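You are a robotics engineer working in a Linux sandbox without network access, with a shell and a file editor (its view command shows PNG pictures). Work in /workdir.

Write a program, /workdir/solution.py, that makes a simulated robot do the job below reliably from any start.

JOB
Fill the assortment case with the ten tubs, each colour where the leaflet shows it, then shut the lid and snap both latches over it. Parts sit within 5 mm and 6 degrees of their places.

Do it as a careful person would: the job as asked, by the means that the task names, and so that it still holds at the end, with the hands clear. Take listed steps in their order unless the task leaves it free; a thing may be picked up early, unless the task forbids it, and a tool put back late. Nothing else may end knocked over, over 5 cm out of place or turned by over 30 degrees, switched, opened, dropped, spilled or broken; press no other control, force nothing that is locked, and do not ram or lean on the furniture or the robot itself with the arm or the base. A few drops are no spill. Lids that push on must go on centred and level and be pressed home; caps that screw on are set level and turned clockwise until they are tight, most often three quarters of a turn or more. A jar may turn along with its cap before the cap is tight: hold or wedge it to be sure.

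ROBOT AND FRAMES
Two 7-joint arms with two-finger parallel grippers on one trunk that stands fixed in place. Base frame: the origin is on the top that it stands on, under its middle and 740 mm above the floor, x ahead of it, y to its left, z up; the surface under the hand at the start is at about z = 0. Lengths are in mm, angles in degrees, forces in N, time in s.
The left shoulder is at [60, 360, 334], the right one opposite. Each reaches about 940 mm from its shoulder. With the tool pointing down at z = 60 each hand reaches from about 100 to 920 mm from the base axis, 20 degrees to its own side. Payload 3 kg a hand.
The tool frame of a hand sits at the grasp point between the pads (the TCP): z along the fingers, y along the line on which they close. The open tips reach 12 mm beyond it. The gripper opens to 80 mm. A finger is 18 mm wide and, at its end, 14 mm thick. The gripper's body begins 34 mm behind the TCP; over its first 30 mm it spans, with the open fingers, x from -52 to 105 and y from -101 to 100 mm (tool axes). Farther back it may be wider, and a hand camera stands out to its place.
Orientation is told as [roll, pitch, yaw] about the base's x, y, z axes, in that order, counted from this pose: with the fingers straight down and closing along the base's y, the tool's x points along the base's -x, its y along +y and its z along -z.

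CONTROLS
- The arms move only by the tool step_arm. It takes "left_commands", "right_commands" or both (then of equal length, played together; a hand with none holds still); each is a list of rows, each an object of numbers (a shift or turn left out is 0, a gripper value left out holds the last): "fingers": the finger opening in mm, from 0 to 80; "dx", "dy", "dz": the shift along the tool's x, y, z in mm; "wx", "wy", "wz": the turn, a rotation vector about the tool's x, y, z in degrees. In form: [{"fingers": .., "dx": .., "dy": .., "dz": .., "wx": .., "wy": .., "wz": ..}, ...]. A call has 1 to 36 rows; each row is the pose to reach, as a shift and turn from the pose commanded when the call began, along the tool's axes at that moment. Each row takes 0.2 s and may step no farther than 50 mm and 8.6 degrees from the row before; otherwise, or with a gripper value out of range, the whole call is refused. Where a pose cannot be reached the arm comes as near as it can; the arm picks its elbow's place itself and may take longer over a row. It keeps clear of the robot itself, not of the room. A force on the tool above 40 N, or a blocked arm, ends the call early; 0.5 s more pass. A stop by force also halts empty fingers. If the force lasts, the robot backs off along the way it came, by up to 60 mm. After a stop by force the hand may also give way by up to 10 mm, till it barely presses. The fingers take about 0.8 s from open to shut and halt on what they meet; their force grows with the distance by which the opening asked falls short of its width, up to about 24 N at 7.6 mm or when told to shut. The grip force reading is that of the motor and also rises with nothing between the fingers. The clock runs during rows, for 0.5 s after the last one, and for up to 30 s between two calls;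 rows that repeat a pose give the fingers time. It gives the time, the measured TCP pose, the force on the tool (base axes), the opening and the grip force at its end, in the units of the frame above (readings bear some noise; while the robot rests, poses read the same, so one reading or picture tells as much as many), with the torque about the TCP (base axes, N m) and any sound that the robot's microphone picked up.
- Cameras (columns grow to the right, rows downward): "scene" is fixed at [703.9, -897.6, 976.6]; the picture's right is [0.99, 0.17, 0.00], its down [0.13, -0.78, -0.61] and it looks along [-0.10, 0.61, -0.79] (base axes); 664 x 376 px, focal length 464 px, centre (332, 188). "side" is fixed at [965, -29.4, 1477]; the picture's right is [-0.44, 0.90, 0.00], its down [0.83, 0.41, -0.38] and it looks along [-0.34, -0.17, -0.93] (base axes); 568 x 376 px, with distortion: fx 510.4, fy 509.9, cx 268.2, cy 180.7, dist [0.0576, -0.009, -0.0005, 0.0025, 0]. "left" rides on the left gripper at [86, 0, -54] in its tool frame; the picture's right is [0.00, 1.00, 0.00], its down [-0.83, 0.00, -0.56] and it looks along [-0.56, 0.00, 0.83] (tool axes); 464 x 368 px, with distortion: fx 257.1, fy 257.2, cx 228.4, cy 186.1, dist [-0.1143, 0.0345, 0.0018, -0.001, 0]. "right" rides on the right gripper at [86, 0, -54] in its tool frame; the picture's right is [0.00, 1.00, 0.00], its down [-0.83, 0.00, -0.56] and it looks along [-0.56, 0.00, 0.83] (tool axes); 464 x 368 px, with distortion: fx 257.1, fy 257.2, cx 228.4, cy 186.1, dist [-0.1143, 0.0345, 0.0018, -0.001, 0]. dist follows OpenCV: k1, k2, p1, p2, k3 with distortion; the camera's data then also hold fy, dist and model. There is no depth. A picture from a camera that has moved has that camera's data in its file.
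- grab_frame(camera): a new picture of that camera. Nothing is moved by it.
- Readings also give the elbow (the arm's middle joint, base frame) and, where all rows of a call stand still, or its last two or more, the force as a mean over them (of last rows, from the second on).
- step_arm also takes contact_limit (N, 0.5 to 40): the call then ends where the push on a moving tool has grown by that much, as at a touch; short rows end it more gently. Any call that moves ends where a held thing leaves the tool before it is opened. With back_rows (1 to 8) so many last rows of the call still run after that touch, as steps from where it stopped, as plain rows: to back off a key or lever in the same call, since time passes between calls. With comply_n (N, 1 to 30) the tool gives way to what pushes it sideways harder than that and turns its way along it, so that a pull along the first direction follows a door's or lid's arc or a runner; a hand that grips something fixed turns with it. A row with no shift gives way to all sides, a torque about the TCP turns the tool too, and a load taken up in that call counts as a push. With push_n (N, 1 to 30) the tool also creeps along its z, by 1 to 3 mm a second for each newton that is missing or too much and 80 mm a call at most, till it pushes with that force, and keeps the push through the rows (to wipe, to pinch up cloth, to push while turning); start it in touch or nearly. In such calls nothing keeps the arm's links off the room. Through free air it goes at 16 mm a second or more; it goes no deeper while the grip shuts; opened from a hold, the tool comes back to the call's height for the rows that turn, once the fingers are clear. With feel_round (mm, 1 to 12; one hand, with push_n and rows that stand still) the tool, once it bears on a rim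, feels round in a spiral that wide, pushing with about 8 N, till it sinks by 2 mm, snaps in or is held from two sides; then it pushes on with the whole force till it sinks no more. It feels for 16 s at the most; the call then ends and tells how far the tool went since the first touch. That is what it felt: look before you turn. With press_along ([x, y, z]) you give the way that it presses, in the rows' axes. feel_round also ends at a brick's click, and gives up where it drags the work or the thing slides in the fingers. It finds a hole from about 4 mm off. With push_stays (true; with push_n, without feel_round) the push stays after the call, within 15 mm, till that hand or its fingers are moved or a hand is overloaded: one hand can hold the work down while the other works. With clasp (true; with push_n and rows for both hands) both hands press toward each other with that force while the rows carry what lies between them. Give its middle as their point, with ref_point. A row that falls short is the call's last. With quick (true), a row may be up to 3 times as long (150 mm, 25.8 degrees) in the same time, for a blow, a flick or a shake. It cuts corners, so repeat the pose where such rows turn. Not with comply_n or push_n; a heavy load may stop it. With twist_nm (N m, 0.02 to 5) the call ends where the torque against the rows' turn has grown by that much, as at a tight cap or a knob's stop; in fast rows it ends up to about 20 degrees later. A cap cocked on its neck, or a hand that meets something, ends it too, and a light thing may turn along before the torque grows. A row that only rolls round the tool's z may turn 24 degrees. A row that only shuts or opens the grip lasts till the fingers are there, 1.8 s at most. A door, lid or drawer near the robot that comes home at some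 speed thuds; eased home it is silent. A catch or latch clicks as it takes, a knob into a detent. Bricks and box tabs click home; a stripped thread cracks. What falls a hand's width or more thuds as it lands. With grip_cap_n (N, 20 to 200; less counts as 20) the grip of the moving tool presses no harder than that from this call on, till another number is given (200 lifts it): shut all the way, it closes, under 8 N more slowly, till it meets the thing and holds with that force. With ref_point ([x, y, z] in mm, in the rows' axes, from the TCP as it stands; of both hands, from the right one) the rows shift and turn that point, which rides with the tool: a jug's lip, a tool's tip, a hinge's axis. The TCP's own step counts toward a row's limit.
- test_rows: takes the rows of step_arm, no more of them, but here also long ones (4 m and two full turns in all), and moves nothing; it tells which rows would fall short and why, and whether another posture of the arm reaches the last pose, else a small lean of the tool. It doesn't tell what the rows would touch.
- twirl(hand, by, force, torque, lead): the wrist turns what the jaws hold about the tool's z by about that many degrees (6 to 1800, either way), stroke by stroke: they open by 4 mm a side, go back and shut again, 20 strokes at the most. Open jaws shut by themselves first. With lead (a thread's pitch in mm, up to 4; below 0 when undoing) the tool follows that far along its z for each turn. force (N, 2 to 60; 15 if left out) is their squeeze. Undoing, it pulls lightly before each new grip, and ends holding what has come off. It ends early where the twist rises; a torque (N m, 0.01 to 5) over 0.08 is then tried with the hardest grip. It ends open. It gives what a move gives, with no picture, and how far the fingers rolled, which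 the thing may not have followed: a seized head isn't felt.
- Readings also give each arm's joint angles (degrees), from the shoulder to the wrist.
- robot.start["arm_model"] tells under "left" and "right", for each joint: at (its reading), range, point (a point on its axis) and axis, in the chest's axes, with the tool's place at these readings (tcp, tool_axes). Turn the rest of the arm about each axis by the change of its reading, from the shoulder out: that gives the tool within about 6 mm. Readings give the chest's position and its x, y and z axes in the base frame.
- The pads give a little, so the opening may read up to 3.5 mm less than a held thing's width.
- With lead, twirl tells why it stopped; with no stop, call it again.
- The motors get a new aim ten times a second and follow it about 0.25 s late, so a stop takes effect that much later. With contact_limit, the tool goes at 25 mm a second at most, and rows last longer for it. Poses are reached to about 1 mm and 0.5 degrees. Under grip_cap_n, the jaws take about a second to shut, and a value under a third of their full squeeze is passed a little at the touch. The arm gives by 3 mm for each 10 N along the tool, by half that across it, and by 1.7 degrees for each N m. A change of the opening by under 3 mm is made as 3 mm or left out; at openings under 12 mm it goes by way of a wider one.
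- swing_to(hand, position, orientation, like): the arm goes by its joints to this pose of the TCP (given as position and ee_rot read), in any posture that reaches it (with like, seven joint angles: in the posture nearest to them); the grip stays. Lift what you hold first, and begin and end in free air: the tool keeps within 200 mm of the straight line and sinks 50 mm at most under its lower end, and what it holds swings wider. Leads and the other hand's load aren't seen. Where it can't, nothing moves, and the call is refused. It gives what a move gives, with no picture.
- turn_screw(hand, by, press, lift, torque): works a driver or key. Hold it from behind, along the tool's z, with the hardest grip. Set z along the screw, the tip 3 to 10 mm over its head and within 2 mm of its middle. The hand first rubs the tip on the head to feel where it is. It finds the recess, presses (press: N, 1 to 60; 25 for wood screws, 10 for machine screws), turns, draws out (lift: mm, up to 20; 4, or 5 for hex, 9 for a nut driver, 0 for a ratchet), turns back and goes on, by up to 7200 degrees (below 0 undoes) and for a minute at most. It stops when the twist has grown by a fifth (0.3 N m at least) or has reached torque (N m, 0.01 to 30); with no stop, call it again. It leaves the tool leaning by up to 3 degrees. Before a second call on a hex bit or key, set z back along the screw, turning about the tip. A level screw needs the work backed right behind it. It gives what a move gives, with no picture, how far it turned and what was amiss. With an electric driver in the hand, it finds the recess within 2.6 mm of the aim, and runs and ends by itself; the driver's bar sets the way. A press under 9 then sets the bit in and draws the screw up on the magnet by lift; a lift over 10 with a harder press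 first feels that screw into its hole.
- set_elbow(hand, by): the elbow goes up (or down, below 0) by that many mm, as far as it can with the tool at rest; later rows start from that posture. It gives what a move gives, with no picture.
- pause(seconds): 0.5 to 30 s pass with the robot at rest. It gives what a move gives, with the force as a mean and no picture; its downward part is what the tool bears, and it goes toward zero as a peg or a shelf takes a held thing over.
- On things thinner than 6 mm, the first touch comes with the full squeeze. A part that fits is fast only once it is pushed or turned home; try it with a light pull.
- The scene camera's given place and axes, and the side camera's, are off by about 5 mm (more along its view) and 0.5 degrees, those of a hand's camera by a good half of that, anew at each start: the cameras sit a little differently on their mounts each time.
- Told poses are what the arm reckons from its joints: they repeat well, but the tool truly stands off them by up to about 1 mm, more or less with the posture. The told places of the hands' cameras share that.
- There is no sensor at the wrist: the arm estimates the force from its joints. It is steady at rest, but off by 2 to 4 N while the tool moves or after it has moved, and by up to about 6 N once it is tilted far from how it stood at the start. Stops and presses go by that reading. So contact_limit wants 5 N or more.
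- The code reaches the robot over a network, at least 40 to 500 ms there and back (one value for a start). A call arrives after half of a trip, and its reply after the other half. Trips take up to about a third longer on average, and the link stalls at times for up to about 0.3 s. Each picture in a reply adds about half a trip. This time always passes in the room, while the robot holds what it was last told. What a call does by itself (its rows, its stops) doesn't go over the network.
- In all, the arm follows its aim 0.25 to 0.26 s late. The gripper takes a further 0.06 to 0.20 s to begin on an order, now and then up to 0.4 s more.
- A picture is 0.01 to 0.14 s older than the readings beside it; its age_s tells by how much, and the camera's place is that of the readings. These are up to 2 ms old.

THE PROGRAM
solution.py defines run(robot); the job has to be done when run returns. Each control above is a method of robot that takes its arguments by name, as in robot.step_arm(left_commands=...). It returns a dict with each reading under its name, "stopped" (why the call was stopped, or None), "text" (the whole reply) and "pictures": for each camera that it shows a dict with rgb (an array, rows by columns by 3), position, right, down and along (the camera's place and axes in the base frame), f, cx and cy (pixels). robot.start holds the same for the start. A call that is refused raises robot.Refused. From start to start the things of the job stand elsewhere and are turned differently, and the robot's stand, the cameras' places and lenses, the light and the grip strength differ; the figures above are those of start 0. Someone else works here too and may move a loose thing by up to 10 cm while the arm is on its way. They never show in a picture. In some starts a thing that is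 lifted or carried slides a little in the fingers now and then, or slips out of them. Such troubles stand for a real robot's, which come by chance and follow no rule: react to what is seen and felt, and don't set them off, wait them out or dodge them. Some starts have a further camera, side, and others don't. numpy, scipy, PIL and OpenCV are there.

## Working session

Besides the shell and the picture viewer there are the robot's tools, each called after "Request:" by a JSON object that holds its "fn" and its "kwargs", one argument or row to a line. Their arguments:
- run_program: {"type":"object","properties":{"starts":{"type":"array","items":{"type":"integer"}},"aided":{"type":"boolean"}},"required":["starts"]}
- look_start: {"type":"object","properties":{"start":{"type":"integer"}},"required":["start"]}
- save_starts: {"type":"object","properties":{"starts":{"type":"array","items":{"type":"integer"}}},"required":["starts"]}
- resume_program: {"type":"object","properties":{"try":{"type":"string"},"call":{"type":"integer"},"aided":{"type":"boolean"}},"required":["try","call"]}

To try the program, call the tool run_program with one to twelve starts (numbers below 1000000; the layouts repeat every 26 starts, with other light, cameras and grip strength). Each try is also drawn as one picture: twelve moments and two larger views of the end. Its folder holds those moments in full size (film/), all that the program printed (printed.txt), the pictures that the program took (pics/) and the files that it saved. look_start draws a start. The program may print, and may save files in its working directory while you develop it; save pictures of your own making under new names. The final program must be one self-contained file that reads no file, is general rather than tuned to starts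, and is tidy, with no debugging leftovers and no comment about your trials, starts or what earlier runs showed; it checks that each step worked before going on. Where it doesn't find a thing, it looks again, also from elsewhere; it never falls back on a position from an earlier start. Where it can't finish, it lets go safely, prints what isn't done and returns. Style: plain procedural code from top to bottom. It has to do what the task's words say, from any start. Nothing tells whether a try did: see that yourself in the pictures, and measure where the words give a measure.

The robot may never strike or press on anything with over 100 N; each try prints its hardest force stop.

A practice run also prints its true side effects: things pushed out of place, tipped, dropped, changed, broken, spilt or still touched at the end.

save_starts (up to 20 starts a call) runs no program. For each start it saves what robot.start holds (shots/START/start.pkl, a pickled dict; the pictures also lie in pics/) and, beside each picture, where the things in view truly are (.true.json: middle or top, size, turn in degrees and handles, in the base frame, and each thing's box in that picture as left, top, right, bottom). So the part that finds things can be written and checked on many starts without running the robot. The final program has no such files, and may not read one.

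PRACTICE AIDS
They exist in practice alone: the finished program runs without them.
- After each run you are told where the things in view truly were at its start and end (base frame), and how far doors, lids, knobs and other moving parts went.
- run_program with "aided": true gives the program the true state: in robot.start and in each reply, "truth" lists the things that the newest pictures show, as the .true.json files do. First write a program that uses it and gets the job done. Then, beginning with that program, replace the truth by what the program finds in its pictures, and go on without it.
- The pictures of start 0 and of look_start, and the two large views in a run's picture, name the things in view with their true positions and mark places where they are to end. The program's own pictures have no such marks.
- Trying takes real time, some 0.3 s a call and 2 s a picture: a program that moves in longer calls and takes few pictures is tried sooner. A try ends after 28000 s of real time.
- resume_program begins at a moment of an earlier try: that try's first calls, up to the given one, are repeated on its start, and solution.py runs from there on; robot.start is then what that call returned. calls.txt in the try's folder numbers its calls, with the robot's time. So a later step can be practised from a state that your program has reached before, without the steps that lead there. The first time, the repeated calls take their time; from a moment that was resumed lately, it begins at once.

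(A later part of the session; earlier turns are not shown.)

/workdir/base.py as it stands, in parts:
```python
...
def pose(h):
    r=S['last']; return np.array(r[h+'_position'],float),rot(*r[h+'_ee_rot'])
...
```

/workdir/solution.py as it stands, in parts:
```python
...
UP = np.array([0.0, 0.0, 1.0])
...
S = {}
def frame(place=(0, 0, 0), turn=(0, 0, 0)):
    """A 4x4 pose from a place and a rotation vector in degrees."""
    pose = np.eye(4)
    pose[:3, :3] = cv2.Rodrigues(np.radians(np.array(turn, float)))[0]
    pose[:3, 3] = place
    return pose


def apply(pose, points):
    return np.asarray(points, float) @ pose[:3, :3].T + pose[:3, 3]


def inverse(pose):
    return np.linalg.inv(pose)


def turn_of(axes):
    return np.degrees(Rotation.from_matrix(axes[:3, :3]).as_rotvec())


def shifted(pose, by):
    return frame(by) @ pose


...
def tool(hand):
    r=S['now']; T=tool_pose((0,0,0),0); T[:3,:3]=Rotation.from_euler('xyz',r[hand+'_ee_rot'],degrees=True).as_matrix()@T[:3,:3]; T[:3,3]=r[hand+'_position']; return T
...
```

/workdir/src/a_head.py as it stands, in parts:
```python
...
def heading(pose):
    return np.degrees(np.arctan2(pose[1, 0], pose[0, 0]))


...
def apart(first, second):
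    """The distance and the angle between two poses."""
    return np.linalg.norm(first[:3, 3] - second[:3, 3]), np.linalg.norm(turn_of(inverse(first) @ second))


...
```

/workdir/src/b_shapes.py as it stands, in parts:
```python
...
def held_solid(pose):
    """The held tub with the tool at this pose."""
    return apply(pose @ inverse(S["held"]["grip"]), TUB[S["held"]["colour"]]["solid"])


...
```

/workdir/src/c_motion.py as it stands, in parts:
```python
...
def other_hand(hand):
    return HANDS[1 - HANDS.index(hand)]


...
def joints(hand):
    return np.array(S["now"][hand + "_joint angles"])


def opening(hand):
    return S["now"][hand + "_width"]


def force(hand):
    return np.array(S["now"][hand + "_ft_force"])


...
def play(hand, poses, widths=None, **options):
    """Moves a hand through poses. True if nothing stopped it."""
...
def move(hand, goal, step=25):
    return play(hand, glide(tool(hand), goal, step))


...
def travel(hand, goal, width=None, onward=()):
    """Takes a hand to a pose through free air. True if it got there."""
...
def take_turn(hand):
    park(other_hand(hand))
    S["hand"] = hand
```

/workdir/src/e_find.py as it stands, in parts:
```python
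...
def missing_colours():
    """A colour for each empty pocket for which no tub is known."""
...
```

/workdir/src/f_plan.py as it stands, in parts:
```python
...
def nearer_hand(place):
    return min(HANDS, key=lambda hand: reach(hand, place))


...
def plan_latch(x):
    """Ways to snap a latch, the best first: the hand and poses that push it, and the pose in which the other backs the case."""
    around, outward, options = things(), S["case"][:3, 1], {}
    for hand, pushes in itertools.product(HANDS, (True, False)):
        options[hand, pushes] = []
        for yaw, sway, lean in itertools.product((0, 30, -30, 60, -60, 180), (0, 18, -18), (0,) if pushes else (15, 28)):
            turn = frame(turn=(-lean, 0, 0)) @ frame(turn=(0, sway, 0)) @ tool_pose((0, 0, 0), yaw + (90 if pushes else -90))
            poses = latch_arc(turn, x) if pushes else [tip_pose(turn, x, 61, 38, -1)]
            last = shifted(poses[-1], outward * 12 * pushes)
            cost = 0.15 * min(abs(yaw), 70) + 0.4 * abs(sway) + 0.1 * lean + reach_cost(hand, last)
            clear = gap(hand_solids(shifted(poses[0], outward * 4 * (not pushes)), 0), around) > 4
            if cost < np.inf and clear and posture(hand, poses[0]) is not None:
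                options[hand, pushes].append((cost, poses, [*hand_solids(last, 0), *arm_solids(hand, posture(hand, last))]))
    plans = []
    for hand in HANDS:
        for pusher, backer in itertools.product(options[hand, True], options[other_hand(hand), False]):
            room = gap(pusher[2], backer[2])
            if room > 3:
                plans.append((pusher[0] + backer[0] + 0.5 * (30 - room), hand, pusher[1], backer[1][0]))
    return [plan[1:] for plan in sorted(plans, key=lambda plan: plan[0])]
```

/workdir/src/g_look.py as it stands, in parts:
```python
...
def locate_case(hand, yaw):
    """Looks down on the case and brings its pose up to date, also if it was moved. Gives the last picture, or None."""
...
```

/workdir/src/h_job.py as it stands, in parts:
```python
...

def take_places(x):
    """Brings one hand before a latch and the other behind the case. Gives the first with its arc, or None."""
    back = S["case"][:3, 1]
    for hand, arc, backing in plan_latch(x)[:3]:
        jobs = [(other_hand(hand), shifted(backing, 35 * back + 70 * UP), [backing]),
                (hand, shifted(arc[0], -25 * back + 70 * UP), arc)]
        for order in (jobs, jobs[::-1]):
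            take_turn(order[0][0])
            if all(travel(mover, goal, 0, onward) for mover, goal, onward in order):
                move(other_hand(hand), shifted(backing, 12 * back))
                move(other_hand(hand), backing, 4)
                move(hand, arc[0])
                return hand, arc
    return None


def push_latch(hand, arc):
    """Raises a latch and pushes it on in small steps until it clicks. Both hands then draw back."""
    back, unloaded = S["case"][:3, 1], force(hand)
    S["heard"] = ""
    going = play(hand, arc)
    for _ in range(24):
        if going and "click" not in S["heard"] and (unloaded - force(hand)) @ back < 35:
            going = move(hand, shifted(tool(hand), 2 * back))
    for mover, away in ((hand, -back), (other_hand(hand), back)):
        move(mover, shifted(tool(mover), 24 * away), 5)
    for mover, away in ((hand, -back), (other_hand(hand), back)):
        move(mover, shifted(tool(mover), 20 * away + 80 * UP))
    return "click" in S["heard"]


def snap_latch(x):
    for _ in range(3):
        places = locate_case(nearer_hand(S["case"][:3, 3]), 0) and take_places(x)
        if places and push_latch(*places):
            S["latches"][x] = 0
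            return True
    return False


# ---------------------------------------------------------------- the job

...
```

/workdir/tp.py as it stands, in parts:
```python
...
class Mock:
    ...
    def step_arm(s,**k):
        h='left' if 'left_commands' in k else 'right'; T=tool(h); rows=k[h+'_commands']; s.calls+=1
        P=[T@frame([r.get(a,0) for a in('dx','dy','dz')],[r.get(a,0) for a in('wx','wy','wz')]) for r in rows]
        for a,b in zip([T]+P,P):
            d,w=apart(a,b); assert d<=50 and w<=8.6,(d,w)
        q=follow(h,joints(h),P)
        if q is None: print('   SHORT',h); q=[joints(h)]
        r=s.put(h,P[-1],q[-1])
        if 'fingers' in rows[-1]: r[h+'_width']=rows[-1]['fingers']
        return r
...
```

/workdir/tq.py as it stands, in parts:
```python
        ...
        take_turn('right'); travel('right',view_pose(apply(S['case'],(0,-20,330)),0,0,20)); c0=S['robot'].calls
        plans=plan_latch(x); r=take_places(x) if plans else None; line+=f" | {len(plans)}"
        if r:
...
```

```bash
cd /workdir && python3 - <<'EOF'
p='src/h_job.py'; s=open(p).read()
i=s.index('def take_places('); j=s.index('def push_latch(')
s=s[:i]+'''def come_down(hand, poses, away):
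    """Brings shut fingers down beside the case, from the given side, to the first of some poses."""
    near = shifted(poses[0], 10 * away)
    if not travel(hand, shifted(near, 20 * away + 70 * UP), 0, [near, *poses]):
        return False
    return move(hand, near) and move(hand, poses[0], 4) and apart(tool(hand), poses[0])[0] < 2.5


def take_places(hand, arc, backing):
    """Brings one hand before a latch and the other behind the case, whichever has to go first."""
    jobs = [(other_hand(hand), [backing], S["case"][:3, 1]), (hand, arc, -S["case"][:3, 1])]
    for first, second in (jobs, jobs[::-1]):
        take_turn(first[0])
        if come_down(*first) and come_down(*second):
            return True
        draw_back(hand)
    return False


def draw_back(hand):
    """Takes both hands off the case, the given one to its front."""
    low = [(mover, side * S["case"][:3, 1]) for mover, side in ((hand, -1), (other_hand(hand), 1)) if tool(mover)[2, 3] < 90]
    for mover, away in low:
        move(mover, shifted(tool(mover), 22 * away), 5)
    for mover, away in low:
        move(mover, shifted(tool(mover), 20 * away + 80 * UP))


'''+s[j:]
i=s.index('def push_latch('); j=s.index('# ---------------------------------------------------------------- the job')
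s=s[:i]+'''def push_latch(hand, arc):
    """Raises a latch and pushes it on in small steps. True if it clicked."""
    back, unloaded = S["case"][:3, 1], force(hand)
    S["heard"] = ""
    going = play(hand, arc)
    for _ in range(24):
        if going and "click" not in S["heard"] and (unloaded - force(hand)) @ back < 35:
            going = move(hand, shifted(tool(hand), 2 * back))
    draw_back(hand)
    return "click" in S["heard"]


def snap_latch(x):
    for attempt in range(5):
        plans = locate_case(nearer_hand(S["case"][:3, 3]), 0) and plan_latch(x)
        if plans and take_places(*plans[attempt % len(plans)]) and push_latch(*plans[attempt % len(plans)][:2]):
            S["latches"][x] = 0
            return True
    return False


'''+s[j:]
open(p,'w').write(s)
p='src/f_plan.py'; s=open(p).read()
s=s.replace('''    return [plan[1:] for plan in sorted(plans, key=lambda plan: plan[0])]
''','''    unlike = []
    for _, hand, arc, backing in sorted(plans, key=lambda plan: plan[0]):
        if all(hand != other[0] or apart(arc[0], other[1][0])[1] + apart(backing, other[2])[1] > 70 for other in unlike):
            unlike.append((hand, arc, backing))
    return unlike
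''').replace('"""Ways to snap a latch, the best first: the hand and poses that push it, and the pose in which the other backs the case."""','"""Unlike ways to snap a latch, the best first: the hand and poses that push it, and the other\'s pose behind the case."""')
s=s.replace('''            room = gap(pusher[2], backer[2])
            if room > 3:
                plans.append((pusher[0] + backer[0] + 0.5 * (30 - room),''','''            room = gap(pusher[2], backer[2], 50)
            if room > 3:
                plans.append((pusher[0] + backer[0] - 0.3 * room,''')
open(p,'w').write(s)
s=open('tq.py').read()
s=s.replace("r=take_places(x) if plans else None;","r=next((p for p in plans[:5] if take_places(*p)),None);")
open('tq.py','w').write(s)
s=open('tp.py').read()
s=s.replace("print('   SHORT',h)","print('   SHORT',h,joints(h),P[-1][:3,3],sys._getframe(2).f_code.co_name,sys._getframe(3).f_code.co_name)")
open('tp.py','w').write(s)
EOF
cat > src/z_dev.py <<'EOF'


import pickle, time, traceback, copy
np.set_printoptions(suppress=True, linewidth=200, precision=1)
D = dict(n=0, truth=[], depth=0, states={}, log=open("log.txt", "w"))
def say(*a):
    print(f"{D['n']:4d} {S['now']['clock']:5.0f}s" + " " * D["depth"], *a, file=D["log"], flush=True)
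def state():
    return copy.deepcopy({k: v for k, v in S.items() if k not in ("robot", "now", "spots")})
class Proxy:
    def __init__(s, robot): s.r = robot; s.start = robot.start; s.Refused = robot.Refused
    def __getattr__(s, name):
        def call(**k):
            try: r = getattr(s.r, name)(**k)
            except s.r.Refused as e:
                D["n"] += 1; say("REFUSED", name, str(e)[:200]); raise
            D["n"] += 1
            if r.get("truth"): D["truth"] = r["truth"]
            if name == "grab_frame": D["states"][D["n"]] = dict(S=state(), width=opening(k["camera"]), hand=k["camera"], truth=r.get("truth"), raw={a: b for a, b in r["pictures"][k["camera"]].items() if a != "rgb"})
            if name == "swing_to": say("swing", k["hand"], np.array(k["like"]), "->", np.array(r[k["hand"] + "_joint angles"]))
            if r.get("stopped"): say("STOP", str(r["stopped"])[:110])
            if r.get("heard"): say("heard", r["heard"])
            if name == "step_arm":
                h = "left" if "left_commands" in k else "right"; row = k[h + "_commands"][-1]
                goal = tool(h) @ frame([row.get(a, 0) for a in ("dx", "dy", "dz")], [row.get(a, 0) for a in ("wx", "wy", "wz")])
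                miss = np.linalg.norm(goal[:3, 3] - r[h + "_position"])
                if miss > 3 and not r.get("stopped"): say("SHORT", h, round(miss, 1), np.array(r[h + "_joint angles"]), r["text"][:200].replace("\n", " "))
            return r
        return call
def true_of(name, place):
    c = [t for t in D["truth"] if t["name"] == name]
    return min(c, key=lambda t: np.linalg.norm(np.subtract(t["centre"], place))) if c else None
def tub_text(colour, pose):
    t = true_of(colour + " tub", pose[:3, 3])
    text = f"{colour} {pose[:3, 3]} tilt{np.degrees(np.arccos(min(pose[2, 2], 1))):.0f}"
    return text + (f" err{pose[:3, 3] - t['centre']} tilt{t['tilt']:.0f}" if t else "")
def case_text():
    t = true_of("assortment case", (0, 0, 0))
    if not t or S["case"] is None: return str(S["case"] is not None and S["case"][:2, 3])
    E = inverse(frame([*t["centre"][:2], 0], (0, 0, t["yaw"])) @ frame((0, 2.7, 0))) @ S["case"]
    return f"case {S['case'][:2, 3]} {heading(S['case']):.1f} err{E[:2, 3]} {heading(E):.1f}"
def hook(name, before=None, after=None):
    f = globals()[name]
    def g(*a, **k):
        if before: say(name, before(*a, **k))
        D["depth"] += 1
        try: r = f(*a, **k)
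        finally: D["depth"] -= 1
        text = after(r, *a, **k) if after else None
        if text is not None: say(name, "=", text)
        return r
    globals()[name] = g
_quality = quality
def quality(*a, **k):
    D["q"] = _quality(*a, **k); return D["q"]
hook("survey", None, lambda r: f"{r} {case_text()} eye {[np.r_[e[:3, 3], turn_of(e)] for e in S['eye'].values()]} missing {missing_colours()} spots {len(S['spots'])}")
hook("move_tub", lambda p: tub_text(p["tub"]["colour"], p["tub"]["pose"]) + (f" {p['hand']} cost{p['cost']:.0f} w{p['width']:.0f} at{p['grip'][:3, 3]} -> {p['slot']['place'] if p['slot'] else 'spot'}" if "hand" in p else " study"))
hook("refit", None, lambda r, shape, colour, pose, *a: f"q{r[1]:.2f} moved{(inverse(pose) @ r[0])[:3, 3]}{turn_of(inverse(pose) @ r[0])} " + tub_text(colour, r[0]))
hook("take", None, lambda r, p: f"{r} w{opening(p['hand'])}")
hook("locate_case", None, lambda r, *a: f"{bool(r)} q{D['q']:.2f} {case_text()}")
hook("feel", None, lambda r, h, *a: f"left {r:.1f} F{force(h)}" + (f" low{held_solid(tool(h))[:, 2].min():.0f}" if S["held"] else ""))
hook("put_in", None, lambda r, *a: r)
hook("check_seat", None, lambda r, h, slot: slot["filled"])
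hook("press_home", lambda *a: "")
hook("set_down", lambda *a: "")
hook("search_near", lambda p: p, lambda r, p: f"missing {missing_colours()} " + (tub_text(S["tubs"][-1]["colour"], S["tubs"][-1]["pose"]) if S["tubs"] else ""))
hook("search", None, lambda r: f"missing {missing_colours()}")
hook("sweep", lambda *a: a)
hook("travel", None, lambda r, h, goal, *a, **k: None if r else f"FAILED {h} {goal[:3, 3]} at {tool(h)[:3, 3]} {joints(h)}")
hook("all_seated", None, lambda r: r)
hook("lid_height", None, lambda r, *a: f"{r:.1f}")
hook("shut_lid", None, lambda r: r)
hook("take_places", None, lambda r, h, *a: f"{r} {h}")
hook("draw_back", lambda h: f"F{force(h)} at{apply(inverse(S['case']), tool(h)[:3, 3])}")
hook("snap_latch", None, lambda r, x: r)
_run = run
def run(robot):
    try: _run(Proxy(robot))
    except Exception:
        traceback.print_exc(file=D["log"]); print("CRASH", traceback.format_exc()[-300:])
    D["log"].flush()
    pickle.dump(dict(states=D["states"], end=state(), spots=S["spots"]), open("states.pkl", "wb"))
EOF
cat src/*.py > solution.py; (python3 tq.py "[0,4,10,13,16,23]" > v/p1.txt 2>&1 &  python3 tq.py "[14,11,6,24,21,9]" > v/p2.txt 2>&1; wait); cat v/p1.txt v/p2.txt | cut -c1-170 | head -40
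```

```text
0 yaw88 lid l roll10 True | 20 push r 0/90 back 28/-90 gap30 calls9 | 18 push l 0/90 back 33/-55 gap30 calls9 [np.True_, np.True_, np.True_] sw 3 t4
4 yaw97 lid l roll10 True | 12 push r 18/90 back 15/-120 gap30 calls9 | 8 push l 0/90 back 15/-60 gap30 calls8 [np.True_, np.True_, np.True_] sw 2 t3
10 yaw95 lid l roll10 True | 13 push r 18/90 back 15/-120 gap30 calls9 | 14 push l 0/90 back 15/-90 gap30 calls8 [np.True_, np.True_, np.True_] sw 1 t4
   SHORT right [-28.4  27.4  53.3 150.6 -98.7  24.2  74.9] [ 332.8 -127.9  133.4] move <module>
   SHORT right [-28.4  27.4  53.3 150.6 -98.7  24.2  74.9] [ 332.8 -127.9  350. ] <genexpr> go_along
13 yaw100 lid l roll10 True | 14 push r 0/120 back 28/-90 gap30 calls15 | 13 push l 0/90 back 15/-60 gap30 calls8 [np.True_, np.True_, np.True_] sw 3 t5
16 yaw168 lid r roll10 True | 11 push l 0/90 back 28/-90 gap30 calls7 | 11 push l 0/150 back 33/-85 gap30 calls14 [np.True_, np.True_, np.True_] sw 0 t4
23 yaw78 lid r roll10 True | 11 push r 0/90 back 28/-90 gap30 calls9 | 13 push r 0/90 back 33/-125 gap30 calls9 [np.True_, np.True_, np.True_] sw 1 t3
   SHORT right [-35.   24.2  57.7 155.6 -99.   26.   88.1] [ 314.6 -149.6  134.2] move <module>
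   SHORT right [-35.   24.2  57.7 155.6 -99.   26.   88.1] [ 314.6 -149.6  350. ] <genexpr> go_along
14 yaw86 lid r roll20 True | 9 push r 0/90 back 28/-90 gap30 calls10 | 9 push l 0/90 back 15/-60 gap30 calls8 [np.True_, np.True_, np.True_] sw 3 t4
11 yaw84 lid r roll5 True | 13 push r 0/90 back 28/-90 gap20 calls10 | 6 push r 0/90 back 28/90 gap14 calls8 [np.True_, np.True_, np.True_] sw 2 t4
6 yaw90 lid r roll5 True | 10 push r 18/90 back 15/-120 gap30 calls10 | 4 push r 18/120 back 15/90 gap15 calls8 [np.True_, np.True_, np.True_] sw 1 t3
24 yaw91 lid r roll20 True | 7 push r 0/90 back 28/-90 gap30 calls9 | 14 push r 0/90 back 15/-120 gap30 calls8 [np.True_, np.True_, np.True_] sw 1 t4
21 yaw90 lid r roll5 True | 14 push r 18/90 back 15/-120 gap30 calls9 | 15 push l 0/90 back 23/-58 gap30 calls8 [np.True_, np.True_, np.True_] sw 2 t3
9 yaw-68 lid l roll10 True | 5 push l 0/-90 back 33/-95 gap4 calls33 | 14 push r 0/90 back 33/-85 gap30 calls9 [np.True_, np.True_, np.True_] sw 5 t9
```

Request:
{"fn": "run_program", "kwargs": {
  "starts": [21,0,9],
  "aided": true
}}

```text
start 21: the program ran to its end; ended at 488 s after 284 calls; force stops 0; side effects: none; picture: runs/013_start21/film.png
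truly, at the start (base frame, mm): assortment case middle [490.0, -175.0, 26.0], turned 90.0 degrees; red tub middle [467.0, -361.0, 34.0], turned 118.0 degrees; yellow tub middle [485.0, -601.0, 22.0], turned -100.0 degrees; yellow tub middle [565.0, 170.0, 34.0], turned 92.0 degrees; green tub middle [567.0, -350.0, 34.0], turned -56.0 degrees; white tub middle [441.0, 160.0, 34.0], turned -27.0 degrees; orange tub middle [480.0, -480.0, 34.0], turned 173.0 degrees; blue tub middle [558.0, -589.0, 22.0], turned -94.0 degrees; green tub middle [585.0, 3.0, 34.0], turned 114.0 degrees; blue tub middle [481.0, 50.0, 34.0], turned 51.0 degrees; red tub middle [568.0, 98.0, 34.0], turned 92.0 degrees; right case latch middle [565.0, -100.0, 35.0], turned to 65.0 degrees (shut 0.0, open 65.0); right tub board middle [520.0, 96.0, 6.0], turned 92.0 degrees; case lid middle [406.0, -175.0, 113.0], turned to 108.0 degrees (shut 0.0, open 108.0); left tub board middle [520.0, -450.0, 6.0], turned 90.0 degrees; left case latch middle [565.0, -250.0, 35.0], turned to 65.0 degrees (shut 0.0, open 65.0)
truly, at the end (base frame, mm): assortment case middle [490.0, -175.0, 26.0], turned 90.0 degrees; red tub middle [514.0, -277.0, 28.0], turned 89.0 degrees; yellow tub middle [516.0, -237.0, 28.0], turned -89.0 degrees; yellow tub middle [516.0, -195.0, 28.0], turned 90.0 degrees; green tub middle [459.0, -155.0, 28.0], turned 92.0 degrees; white tub middle [515.0, -92.0, 28.0], turned -90.0 degrees; orange tub middle [458.0, -258.0, 28.0], turned 90.0 degrees; blue tub middle [460.0, -195.0, 28.0], turned -90.0 degrees; green tub middle [516.0, -155.0, 28.0], turned 90.0 degrees; blue tub middle [460.0, -114.0, 28.0], turned 90.0 degrees; red tub middle [458.0, -73.0, 28.0],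 turned 91.0 degrees; blue cloth middle [514.0, 532.0, 20.0], its own corners [[509.0, 412.0, 1.0], [471.0, 524.0, 3.0], [592.0, 590.0, 1.0], [570.0, 465.0, 1.0]], 29% lying open; left tub board middle [520.0, -450.0, 6.0], turned 90.0 degrees
truly, parts that move: right case latch turns from 0 (shut) to 65 (open) degrees: 65 at the start, 65 to 65 on the way, 65 at the end; case lid turns from 0 (shut) to 108 (open) degrees: 108 at the start, 108 to 108 on the way, 108 at the end; left case latch turns from 0 (shut) to 65 (open) degrees: 65 at the start, 65 to 65 on the way, 65 at the end
Not done: tubs not seated (green); the lid and the latches are open.

start 0: the program ran to its end; ended at 744 s after 381 calls; force stops 0; side effects: none; picture: runs/013_start0/film.png
truly, at the start (base frame, mm): assortment case middle [470.0, -158.0, 26.0], turned 88.0 degrees; red tub middle [606.0, -300.0, 22.0], turned 103.0 degrees; yellow tub middle [551.0, -456.0, 34.0], turned 92.0 degrees; yellow tub middle [566.0, 190.0, 34.0], turned -10.0 degrees; green tub middle [503.0, -336.0, 30.0], turned -6.0 degrees; white tub middle [472.0, 145.0, 34.0], turned 90.0 degrees; orange tub middle [481.0, -551.0, 34.0], turned 87.0 degrees; blue tub middle [569.0, -546.0, 34.0], turned -89.0 degrees; green tub middle [607.0, 19.0, 34.0], turned -27.0 degrees; blue tub middle [488.0, 56.0, 34.0], turned 26.0 degrees; red tub middle [568.0, 100.0, 34.0], turned 90.0 degrees; right case latch middle [548.0, -85.0, 35.0], turned to 65.0 degrees (shut 0.0, open 65.0); case lid middle [386.0, -156.0, 113.0], turned to 108.0 degrees (shut 0.0, open 108.0); right tub board middle [520.0, 100.0, 6.0], turned 90.0 degrees; left case latch middle [543.0, -235.0, 35.0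], turned to 65.0 degrees (shut 0.0, open 65.0); assortment leaflet middle [219.0, 55.0, 133.0], turned 71.0 degrees
truly, at the end (base frame, mm): assortment case middle [470.0, -158.0, 26.0], turned 88.0 degrees; red tub middle [491.0, -262.0, 28.0], turned 89.0 degrees; yellow tub middle [493.0, -221.0, 28.0], turned 88.0 degrees; yellow tub middle [495.0, -180.0, 28.0], turned -92.0 degrees; green tub middle [650.0, -642.0, 22.0], turned -26.0 degrees; white tub middle [497.0, -78.0, 28.0], turned 89.0 degrees; orange tub middle [436.0, -238.0, 28.0], turned 88.0 degrees; blue tub middle [440.0, -178.0, 28.0], turned -92.0 degrees; green tub middle [496.0, -140.0, 28.0], turned 88.0 degrees; blue tub middle [441.0, -94.0, 28.0], turned 89.0 degrees; red tub middle [442.0, -54.0, 28.0], turned 88.0 degrees; blue cloth middle [514.0, 532.0, 20.0], its own corners [[509.0, 412.0, 1.0], [471.0, 524.0, 3.0], [592.0, 590.0, 1.0], [570.0, 465.0, 1.0]], 29% lying open; left tub board middle [503.0, -458.0, 6.0], turned 92.0 degrees
truly, parts that move: right case latch turns from 0 (shut) to 65 (open) degrees: 65 at the start, 65 to 65 on the way, 65 at the end; case lid turns from 0 (shut) to 108 (open) degrees: 108 at the start, 108 to 108 on the way, 108 at the end; left case latch turns from 0 (shut) to 65 (open) degrees: 65 at the start, 65 to 65 on the way, 65 at the end
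Not done: tubs not seated (green, green); the lid and the latches are open.

start 9: the program ran to its end; ended at 3738 s after 1886 calls; force stops 0; side effects: none; picture: runs/013_start9/film.png
truly, at the start (base frame, mm): assortment case middle [450.0, -218.0, 26.0], turned -68.0 degrees; red tub middle [430.0, -409.0, 34.0], turned -52.0 degrees; yellow tub middle [537.0, -555.0, 34.0], turned 125.0 degrees; yellow tub middle [484.0, 134.0, 34.0], turned 1.0 degrees; green tub middle [541.0, -421.0, 34.0], turned 86.0 degrees; white tub middle [418.0, 95.0, 34.0], turned 91.0 degrees; orange tub middle [422.0, -545.0, 34.0], turned 90.0 degrees; blue tub middle [440.0, -651.0, 22.0], turned 6.0 degrees; green tub middle [528.0, -24.0, 34.0], turned -59.0 degrees; blue tub middle [419.0, -22.0, 34.0], turned 91.0 degrees; red tub middle [513.0, 63.0, 34.0], turned 89.0 degrees; left tub board middle [470.0, -500.0, 6.0], turned 90.0 degrees; right case latch middle [408.0, -315.0, 35.0], turned to 65.0 degrees (shut 0.0, open 65.0); case lid middle [528.0, -186.0, 113.0], turned to 108.0 degrees (shut 0.0, open 108.0); right tub board middle [467.0, 51.0, 6.0], turned 91.0 degrees; left case latch middle [352.0, -176.0, 35.0], turned to 65.0 degrees (shut 0.0, open 65.0)
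truly, at the end (base frame, mm): assortment case middle [486.0, -64.0, 35.0], turned -92.0 degrees; red tub middle [512.0, -168.0, 29.0], turned -92.0 degrees; yellow tub middle [323.0, -115.0, 19.0], turned -3.0 degrees; yellow tub middle [380.0, 230.0, 22.0], turned -73.0 degrees; green tub middle [601.0, -643.0, 19.0], turned -160.0 degrees; white tub middle [458.0, -146.0, 31.0], turned -92.0 degrees; orange tub middle [520.0, 14.0, 43.0], turned -92.0 degrees; blue tub middle [668.0, -413.0, 19.0], turned 17.0 degrees; green tub middle [593.0, -24.0, 22.0], turned -85.0 degrees; blue tub middle [674.0, -197.0, 22.0], turned -78.0 degrees; red tub middle [464.0, 1.0, 43.0], turned -97.0 degrees; blue cloth middle [464.0, 482.0, 20.0], its own corners [[459.0, 362.0, 1.0], [421.0, 474.0, 3.0], [542.0, 540.0, 1.0], [520.0, 415.0, 1.0]], 29% lying open; left tub board middle [470.0, -500.0, 6.0], turned 90.0 degrees
truly, parts that move: right case latch turns from 0 (shut) to 65 (open) degrees: 65 at the start, 65 to 65 on the way, 65 at the end; case lid turns from 0 (shut) to 108 (open) degrees: 108 at the start, -0 to 108 on the way, -0 at the end; left case latch turns from 0 (shut) to 65 (open) degrees: 65 at the start, 37.2 to 65 on the way, 37.2 at the end
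Not done: tubs not seated (red, yellow, yellow, blue, blue, green, green); the lid and the latches are open.
```

```bash
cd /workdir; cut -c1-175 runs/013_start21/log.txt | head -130
```

```text
   2     2s  sweep (530, 0)
  29    51s   SHORT left 6.3 [-32.2 -17.   -4.  134.5  -1.4  62.6 -35. ] clock: 57.1 left_position: [423.9, 629.4, 348.6] left_ee_rot: [0.0, 0.1, 0.4] left_ft_force: [1.1, -1.
  37    70s survey = True case [ 487.1 -175.3] 90.2 err[-0.3  0.2] 0.2 eye [array([ 2.2, -1.7, -3.3,  0.1,  0.1,  0.2]), array([-2.3,  0. , -2.6, -0.3, -0.1,  0.1])] missing [
  37    70s search = missing []
  37    70s move_tub orange [ 480.  -480.1   33.3] tilt1 err[-0.  -0.1 -0.7] tilt0 right cost30 w55 at[ 0.  0. 23.] -> [-82.  28.]
  40    82s   refit = q0.99 moved[-0.4 -0.5  0.1][0.1 0.9 0. ] orange [ 480.5 -479.6   33.4] tilt0 err[ 0.5  0.4 -0.6] tilt0
  42    86s   feel = left 0.4 F[-0.2  0.7  0.1]
  44    90s  take = True w54.6
  46    96s   locate_case = True q0.92 case [ 487.6 -175.3] 90.0 err[-0.3 -0.3] 0.0
  46    96s   refit = q0.71 moved[0.1 0.1 0.4][-0.3 -0.2  0.1] orange [ 448.8 -175.3  226.5] tilt10 err[-0.2 -0.3 -0.5] tilt10
  50   106s   refit = q0.99 moved[-0.   0.2  0. ][0.5 0.1 0. ] orange [ 470.5 -257.5   92.9] tilt28 err[-0.5 -0.5 -0.1] tilt28
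  52   110s   feel = left 0.6 F[ 1.4 -1.5 -1.5] low16
  54   113s  put_in = True
  55   113s   refit = q0.71 moved[ 3.8 -2.9  4.6][ 3.1 -3.9 -2.1] orange [ 462.6 -253.5   33.4] tilt5 err[3.6 3.5 5.4] tilt0
  59   119s   refit = q0.97 moved[ 0.1  1.  -0.8][ 1.2  0.6 -0.4] orange [ 458.7 -257.2   27.9] tilt1 err[-0.3 -0.2 -0.1] tilt0
  59   119s  check_seat = True
  59   119s move_tub white [441.2 160.   33.3] tilt1 err[ 0.2 -0.  -0.7] tilt0 right cost8 w55 at[ 0.  0. 17.] -> [ 82. -28.]
  62   125s   refit = q0.93 moved[-0.6  0.2 -0.3][1.2 0.1 0. ] white [440.7 160.5  33. ] tilt1 err[-0.3  0.5 -1. ] tilt0
  64   130s   feel = left 0.5 F[ 0.4  0.3 -0.5]
  66   134s  take = True w54.6
  68   139s   locate_case = True q0.81 case [ 487.5 -174.8] 90.0 err[ 0.2 -0.2] 0.0
  68   139s   refit = q0.60 moved[-1.8 -0.3  1.7][-0.3 -1.2  0. ] white [ 566.1 -175.   234.6] tilt21 err[ 2.1  1.  -1.4] tilt20
  71   143s   refit = q0.69 moved[ 1.9  0.1 -0.1][-0.   1.6 -0. ] white [514.7 -94.2  86.5] tilt5 err[-1.3  0.8 -0.5] tilt5
  73   146s   feel = left 1.0 F[ 1.1 -1.  -3.2] low28
  75   149s  put_in = True
  76   149s   refit = q1.00 moved[-0.2  2.7 -1.4][ 0.1 -0.2  0.1] white [512.8 -92.9  27.3] tilt0 err[-0.2  1.1 -0.7] tilt0
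  76   149s  check_seat = True
  76   149s move_tub red [ 467.  -361.6   33.4] tilt1 err[-0.  -0.6 -0.6] tilt0 right cost9 w55 at[ 0.  0. 17.] -> [-102.5  -28. ]
  80   154s   refit = q0.94 moved[-1.5  0.1 -0.7][ 0.4  1.6 -0.5] red [ 466.4 -360.3   32.7] tilt1 err[-0.6  0.7 -1.3] tilt0
  82   158s   feel = left 0.7 F[ 0.7  0.  -0.8]
  84   163s  take = True w55.0
  86   166s   locate_case = True q0.86 case [ 486.9 -174.5] 90.0 err[0.5 0.4] 0.0
  86   166s   refit = q0.91 moved[ 0.8 -0.3  1.3][-0.3 -0.4  0.3] red [ 560.8 -172.1  237.3] tilt30 err[-0.2  0.9 -0.7] tilt30
  89   171s   refit = q0.92 moved[ 0.4 -0.   0.3][0.1 0.1 0.7] red [ 514.7 -276.9   87.4] tilt5 err[-1.3  0.1  0.4] tilt5
  91   172s    STOP stopped in row 9 (right hand): the force on the tool changed by as much as was asked; the commanded pose now l
  91   174s   feel = left 1.0 F[ 0.6 -1.  -0.3] low28
  93   177s  put_in = True
  94   177s   refit = q0.91 moved[-6.   1.8  5.2][1.8 4.7 0.9] red [ 513.1 -283.    34.2] tilt5 err[-0.9 -6.   6.2] tilt0
  98   184s   refit = q0.85 moved[-0.7  0.6 -1.9][-1.2  2.1 -0.9] red [ 514.3 -277.7   27. ] tilt2 err[ 0.3 -0.7 -1. ] tilt0
  98   184s  check_seat = True
  98   184s move_tub red [567.5  97.8  33.5] tilt1 err[-0.5 -0.2 -0.5] tilt0 right cost6 w40 at[ 0.  0. 17.] -> [102.5  28. ]
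 101   188s   refit = q1.00 moved[ 0.2 -0.4  0.1][-0.2 -1.4 -1. ] red [567.1  97.6  33.6] tilt0 err[-0.9 -0.4 -0.4] tilt0
 103   193s   feel = left 1.0 F[ 0.3 -0.7  0.1]
 105   196s  take = True w39.8
 108   201s   locate_case = True q0.87 case [ 487.5 -175.4] 90.1 err[-0.4 -0.2] 0.1
 108   201s   refit = q1.00 moved[-0.5  0.8  1.1][-0.3  0.  -0.5] red [ 451.9 -174.3  236.8] tilt30 err[-0.1 -0.3  0.8] tilt30
 111   205s   refit = q0.91 moved[0.2 0.  0.1][-0.1  0.2  0. ] red [458.3 -73.4  84.1] tilt1 err[ 0.3 -0.4  0.1] tilt0
 113   208s   feel = left 0.9 F[ 0.  -0.5 -1. ] low28
 115   211s  put_in = True
 116   211s   refit = q0.74 moved[ 1.1 -4.8  5.5][-1.5 -0.2 -0.6] red [464.2 -71.7  34.3] tilt2 err[6.2 2.3 6.3] tilt0
 121   221s   refit = q0.77 moved[-1.4 -0.1 -0.3][-1.2  2.9  0.5] red [459.4 -74.3  28.5] tilt3 err[ 1.4 -0.3  0.5] tilt0
 121   221s  check_seat = True
 121   221s move_tub yellow [ 485.2 -601.3   21.2] tilt1 err[ 0.2 -0.3 -0.8] tilt0 right cost6 w40 at[ 0.  0. 17.] -> [-61.5 -28. ]
 123   226s   refit = q1.00 moved[-0.4  0.4 -0.2][-0.1  0.2  0.1] yellow [ 485.6 -601.    21. ] tilt1 err[ 0.6  0.  -1. ] tilt0
 125   230s   feel = left 0.6 F[ 0.1 -0.3 -0.1]
 127   234s  take = True w39.8
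 130   238s   locate_case = True q0.80 case [ 487.9 -174.6] 90.1 err[ 0.4 -0.6] 0.1
 130   238s   refit = q1.00 moved[-0.1  0.6  1.2][ 0.8  0.  -0. ] yellow [ 567.7 -174.5  234.6] tilt9 err[-0.3  0.5 -0.4] tilt9
 133   240s   refit = q1.00 moved[ 0.  -0.2  0. ][-0.2 -0.1  0.1] yellow [ 516.  -235.1   84.6] tilt1 err[-0.   0.9  0.6] tilt0
 135   243s   feel = left 0.4 F[-0.3  0.3 -2.6] low30
 137   246s  put_in = True
 138   246s   refit = q1.00 moved[-0.3 -0.5 -2.5][-0.2  0.1 -0.2] yellow [ 516.5 -236.3   26.5] tilt0 err[ 0.5  0.7 -1.5] tilt0
 138   246s  check_seat = True
 138   246s move_tub yellow [564.6 169.4  33.5] tilt1 err[-0.4 -0.6 -0.5] tilt0 right cost8 w40 at[ 0.  0. 17.] -> [-20.5 -28. ]
 141   252s   refit = q1.00 moved[-0.7  0.5 -0. ][ 1.1  0.1 -0.1] yellow [565.1 170.2  33.5] tilt0 err[ 0.1  0.2 -0.5] tilt0
 143   257s   feel = left 0.5 F[ 0.6  0.5 -0.2]
 145   260s  take = True w39.8
 148   264s   locate_case = True q0.78 case [ 487.1 -174.9] 90.0 err[0.1 0.2] 0.0
 148   264s   refit = q1.00 moved[ 0.2 -0.1  1.6][ 0.2 -0.8 -0.1] yellow [ 565.3 -174.2  236.6] tilt20 err[ 0.3  0.8 -0.4] tilt20
 151   266s   refit = q0.96 moved[ 0.1 -0.  -0. ][-0.1 -0.4  0.1] yellow [ 515.8 -195.2   86.3] tilt5 err[-0.2  0.8  0.3] tilt5
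 153   269s   feel = left 0.4 F[ 0.1 -1.7 -1.1] low29
 155   272s  put_in = True
 156   272s   refit = q0.68 moved[ 0.   1.2 -1.4][-0.1  0.5  1.7] yellow [ 513.9 -195.3   27.6] tilt1 err[-0.1 -0.3 -0.4] tilt0
 156   272s  check_seat = True
 156   272s move_tub blue [481.5  49.   33.6] tilt1 err[ 0.5 -1.  -0.4] tilt0 right cost7 w40 at[ 0.  0. 17.] -> [61.5 28. ]
 158   278s   refit = q1.00 moved[-0.3 -2.1 -1.3][-1.7  0.4  0.2] blue [480.   50.6  32.2] tilt1 err[-1.   0.6 -1.8] tilt0
 160   282s   feel = left 1.0 F[ 0.2 -1.2 -0.2]
 162   286s  take = True w39.8
 164   288s   locate_case = True q0.74 case [ 487.6 -175.6] 90.0 err[-0.6 -0.3] -0.0
 164   288s   refit = q1.00 moved[-0.4  2.7  2.5][ 0.  -0.2 -0.2] blue [ 453.7 -175.8  238.6] tilt30 err[-0.3 -0.8  0.6] tilt30
 167   291s   refit = q0.74 moved[ 1.  -1.2 -2. ][-4.9 -0.3  2.2] blue [ 457.6 -115.2   82.6] tilt5 err[-1.4 -1.2 -1.4] tilt0
 169   294s   feel = left 0.9 F[-0.8  0.  -0.9] low28
 171   297s  put_in = True
 172   297s   refit = q1.00 moved[ 0.1 -2.9  1.7][-1.6 -0.1 -0.2] blue [ 462.5 -113.9   30.5] tilt2 err[2.5 0.1 2.5] tilt0
 172   297s  check_seat = True
 172   297s move_tub blue [ 560.4 -590.    21.2] tilt5 err[ 2.4 -1.  -0.8] tilt0 right cost11 w40 at[ 0.  0. 17.] -> [-20.5  28. ]
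 175   304s   refit = q0.96 moved[-0.4 -6.1 -1.3][-9.9  1.6 -0.7] blue [ 554.4 -589.3   19.3] tilt5 err[-3.6 -0.3 -2.7] tilt0
 177   308s   feel = left 0.9 F[-0.5 -0.3 -0.5]
 179   312s  take = True w39.8
 181   316s   locate_case = True q0.72 case [ 487.5 -175.5] 90.0 err[-0.5 -0.2] 0.0
 181   316s   refit = q0.78 moved[-0.5  4.1  3.8][ 4.5  0.3 -0.9] blue [ 455.7 -174.8  240.1] tilt35 err[-0.3 -0.8  0.1] tilt35
 184   318s   refit = q0.71 moved[ 0.7 -1.  -1.4][-4.3  1.2  2.3] blue [ 457.3 -197.9   82. ] tilt4 err[-1.7 -0.9 -1. ] tilt0
 186   319s    STOP stopped in row 6 (right hand): the force on the tool changed by as much as was asked; the commanded pose now l
 186   321s   feel = left 14.3 F[-0.2 -1.7  0.2] low47
 196   337s   locate_case = True q0.81 case [ 487.8 -175.5] 90.0 err[-0.5 -0.5] -0.0
 196   337s   refit = q0.78 moved[-0.7  0.9  1.5][ 4.5 -1.1 -2.3] blue [ 454.  -173.2  236.8] tilt35 err[ 0.  -0.2 -0.2] tilt35
 199   340s   refit = q0.72 moved[ 0.7 -1.  -1.4][-4.   1.5  2. ] blue [ 458.4 -197.1   82.2] tilt4 err[-1.6 -1.1 -1.8] tilt0
 201   341s    STOP stopped in row 6 (right hand): the force on the tool changed by as much as was asked; the commanded pose now l
 201   343s   feel = left 14.5 F[ 0.4 -0.5 -2.1] low46
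 205   346s   locate_case = True q0.71 case [ 487.7 -175.1] 90.0 err[-0.1 -0.4] 0.0
 205   346s   refit = q0.78 moved[-0.8  0.9  1.4][ 4.2 -1.5 -2.1] blue [ 456.2 -175.4  240.3] tilt35 err[ 0.2 -0.4  0.3] tilt35
 208   349s   refit = q0.69 moved[ 0.7 -0.9 -1.3][-4.3  1.3  2. ] blue [ 458.7 -197.3   83.4] tilt4 err[-1.3 -1.3 -1.6] tilt0
 210   352s   feel = left 1.0 F[-0.1 -0.7 -1.5] low32
 212   355s  put_in = True
 213   355s   refit = q1.00 moved[ 0.3  0.1 -1.6][ 1.6 -0.3 -0.1] blue [ 459.6 -195.3   27.2] tilt2 err[-0.4 -0.3 -0.8] tilt0
 213   355s  check_seat = True
 213   355s move_tub green [ 567.2 -349.9   34.6] tilt1 err[0.2 0.1 0.6] tilt0 right cost9 w40 at[ 0. 10. 17.] -> [20.5 28. ]
 215   361s   refit = q1.00 moved[ 0.2 -0.9 -1.5][ 1.7 -1.  -0.4] green [ 567.9 -349.3   33.2] tilt2 err[ 0.9  0.7 -0.8] tilt0
 217   365s   feel = left 0.6 F[-0.7 -0.4  0.7]
 219   369s  take = True w39.8
 222   374s   locate_case = True q0.72 case [ 487.8 -175.6] 90.0 err[-0.6 -0.5] 0.0
 222   374s   refit = q0.90 moved[-0.   1.2  1. ][-1.7 -0.4  0.6] green [ 442.2 -176.2  232.5] tilt18 err[ 0.2 -1.2 -0.5] tilt18
 225   378s   refit = q0.55 moved[ 0.7 -0.5 -1.8][-6.1  0.4  1.4] green [ 458.7 -156.5   84.3] tilt11 err[-1.3 -1.5 -1.7] tilt5
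 227   382s   feel = left 0.5 F[ 0.5  0.1 -1.3] low31
 229   384s  put_in = True
 230   384s   refit = q0.82 moved[ 0.2  1.1 -1.8][-3.6  0.7  2.1] green [ 458.6 -154.8   27.1] tilt4 err[-0.4  0.2 -0.9] tilt0
 230   384s  check_seat = True
 230   384s move_tub green [584.7   3.   33.9] tilt0 err[-0.3  0.  -0.1] tilt0 right cost5 w40 at[ 0.  0. 17.] -> [ 20.5 -28. ]
 232   390s   refit = q0.97 moved[-1.   2.5 -2. ][ 2.3  0.6 -0.3] green [586.5   5.   31.8] tilt2 err[ 1.5  2.  -2.2] tilt0
 234   394s   feel = left 0.7 F[ 0.2 -1.2 -0.4]
 236   398s  take = True w39.8
 244   410s   locate_case = True q0.82 case [ 488.2 -172.8] 90.1 err[ 2.2 -0.9] 0.1
 244   410s   refit = q0.99 moved[ 0.2 -1.2  2.7][-1.8 -0.9  1. ] green [ 562.9 -173.   232.9] tilt22 err[-0.1  1.  -0.1] tilt22
 247   412s   refit = q0.97 moved[ 0.2 -0.1  0. ][ 0.   0.1 -0.5] green [ 516.5 -152.7   85.7] tilt5 err[ 0.5  0.3 -0.3] tilt5
 249   416s   feel = left 0.6 F[ 0.   0.2 -1.7] low26
 251   419s  put_in = True
 252   419s   refit = q0.70 moved[-1.3 10.2 14.6][ 6.   0.5 -0.3] green [ 506.  -153.6   38.9] tilt6 err[-8.   1.4 10.9] tilt0
 256   423s   refit = q0.83 moved[-2.   2.9  4.6][ 0.7 -3.8  0.3] green [ 513.3 -154.2   28.9] tilt4 err[-0.7  0.8  0.9] tilt0
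 256   423s   press_home 
 258   427s     STOP stopped in row 8 (right hand): the force on the tool changed by as much as was asked; the commanded pose now l
```

```bash
cd /workdir; ls; wc -l src/*
```

```text
base.py
c0.py
cam.py
data.py
e1.py
e2.py
fit0.py
fit1.py
fit2.py
k0.py
k1.py
mont.py
pics
runs
sheet.py
shots
solution.py
src
start0
t1.py
t2.py
tc.py
tile.py
tl.py
tm.py
tp.py
tq.py
tr.py
tv.py
tz.py
v
zoom.py
  111 src/a_head.py
   94 src/b_shapes.py
  207 src/c_motion.py
  234 src/d_vision.py
  197 src/e_find.py
  219 src/f_plan.py
  120 src/g_look.py
  338 src/h_job.py
   82 src/z_dev.py
 1602 total
```

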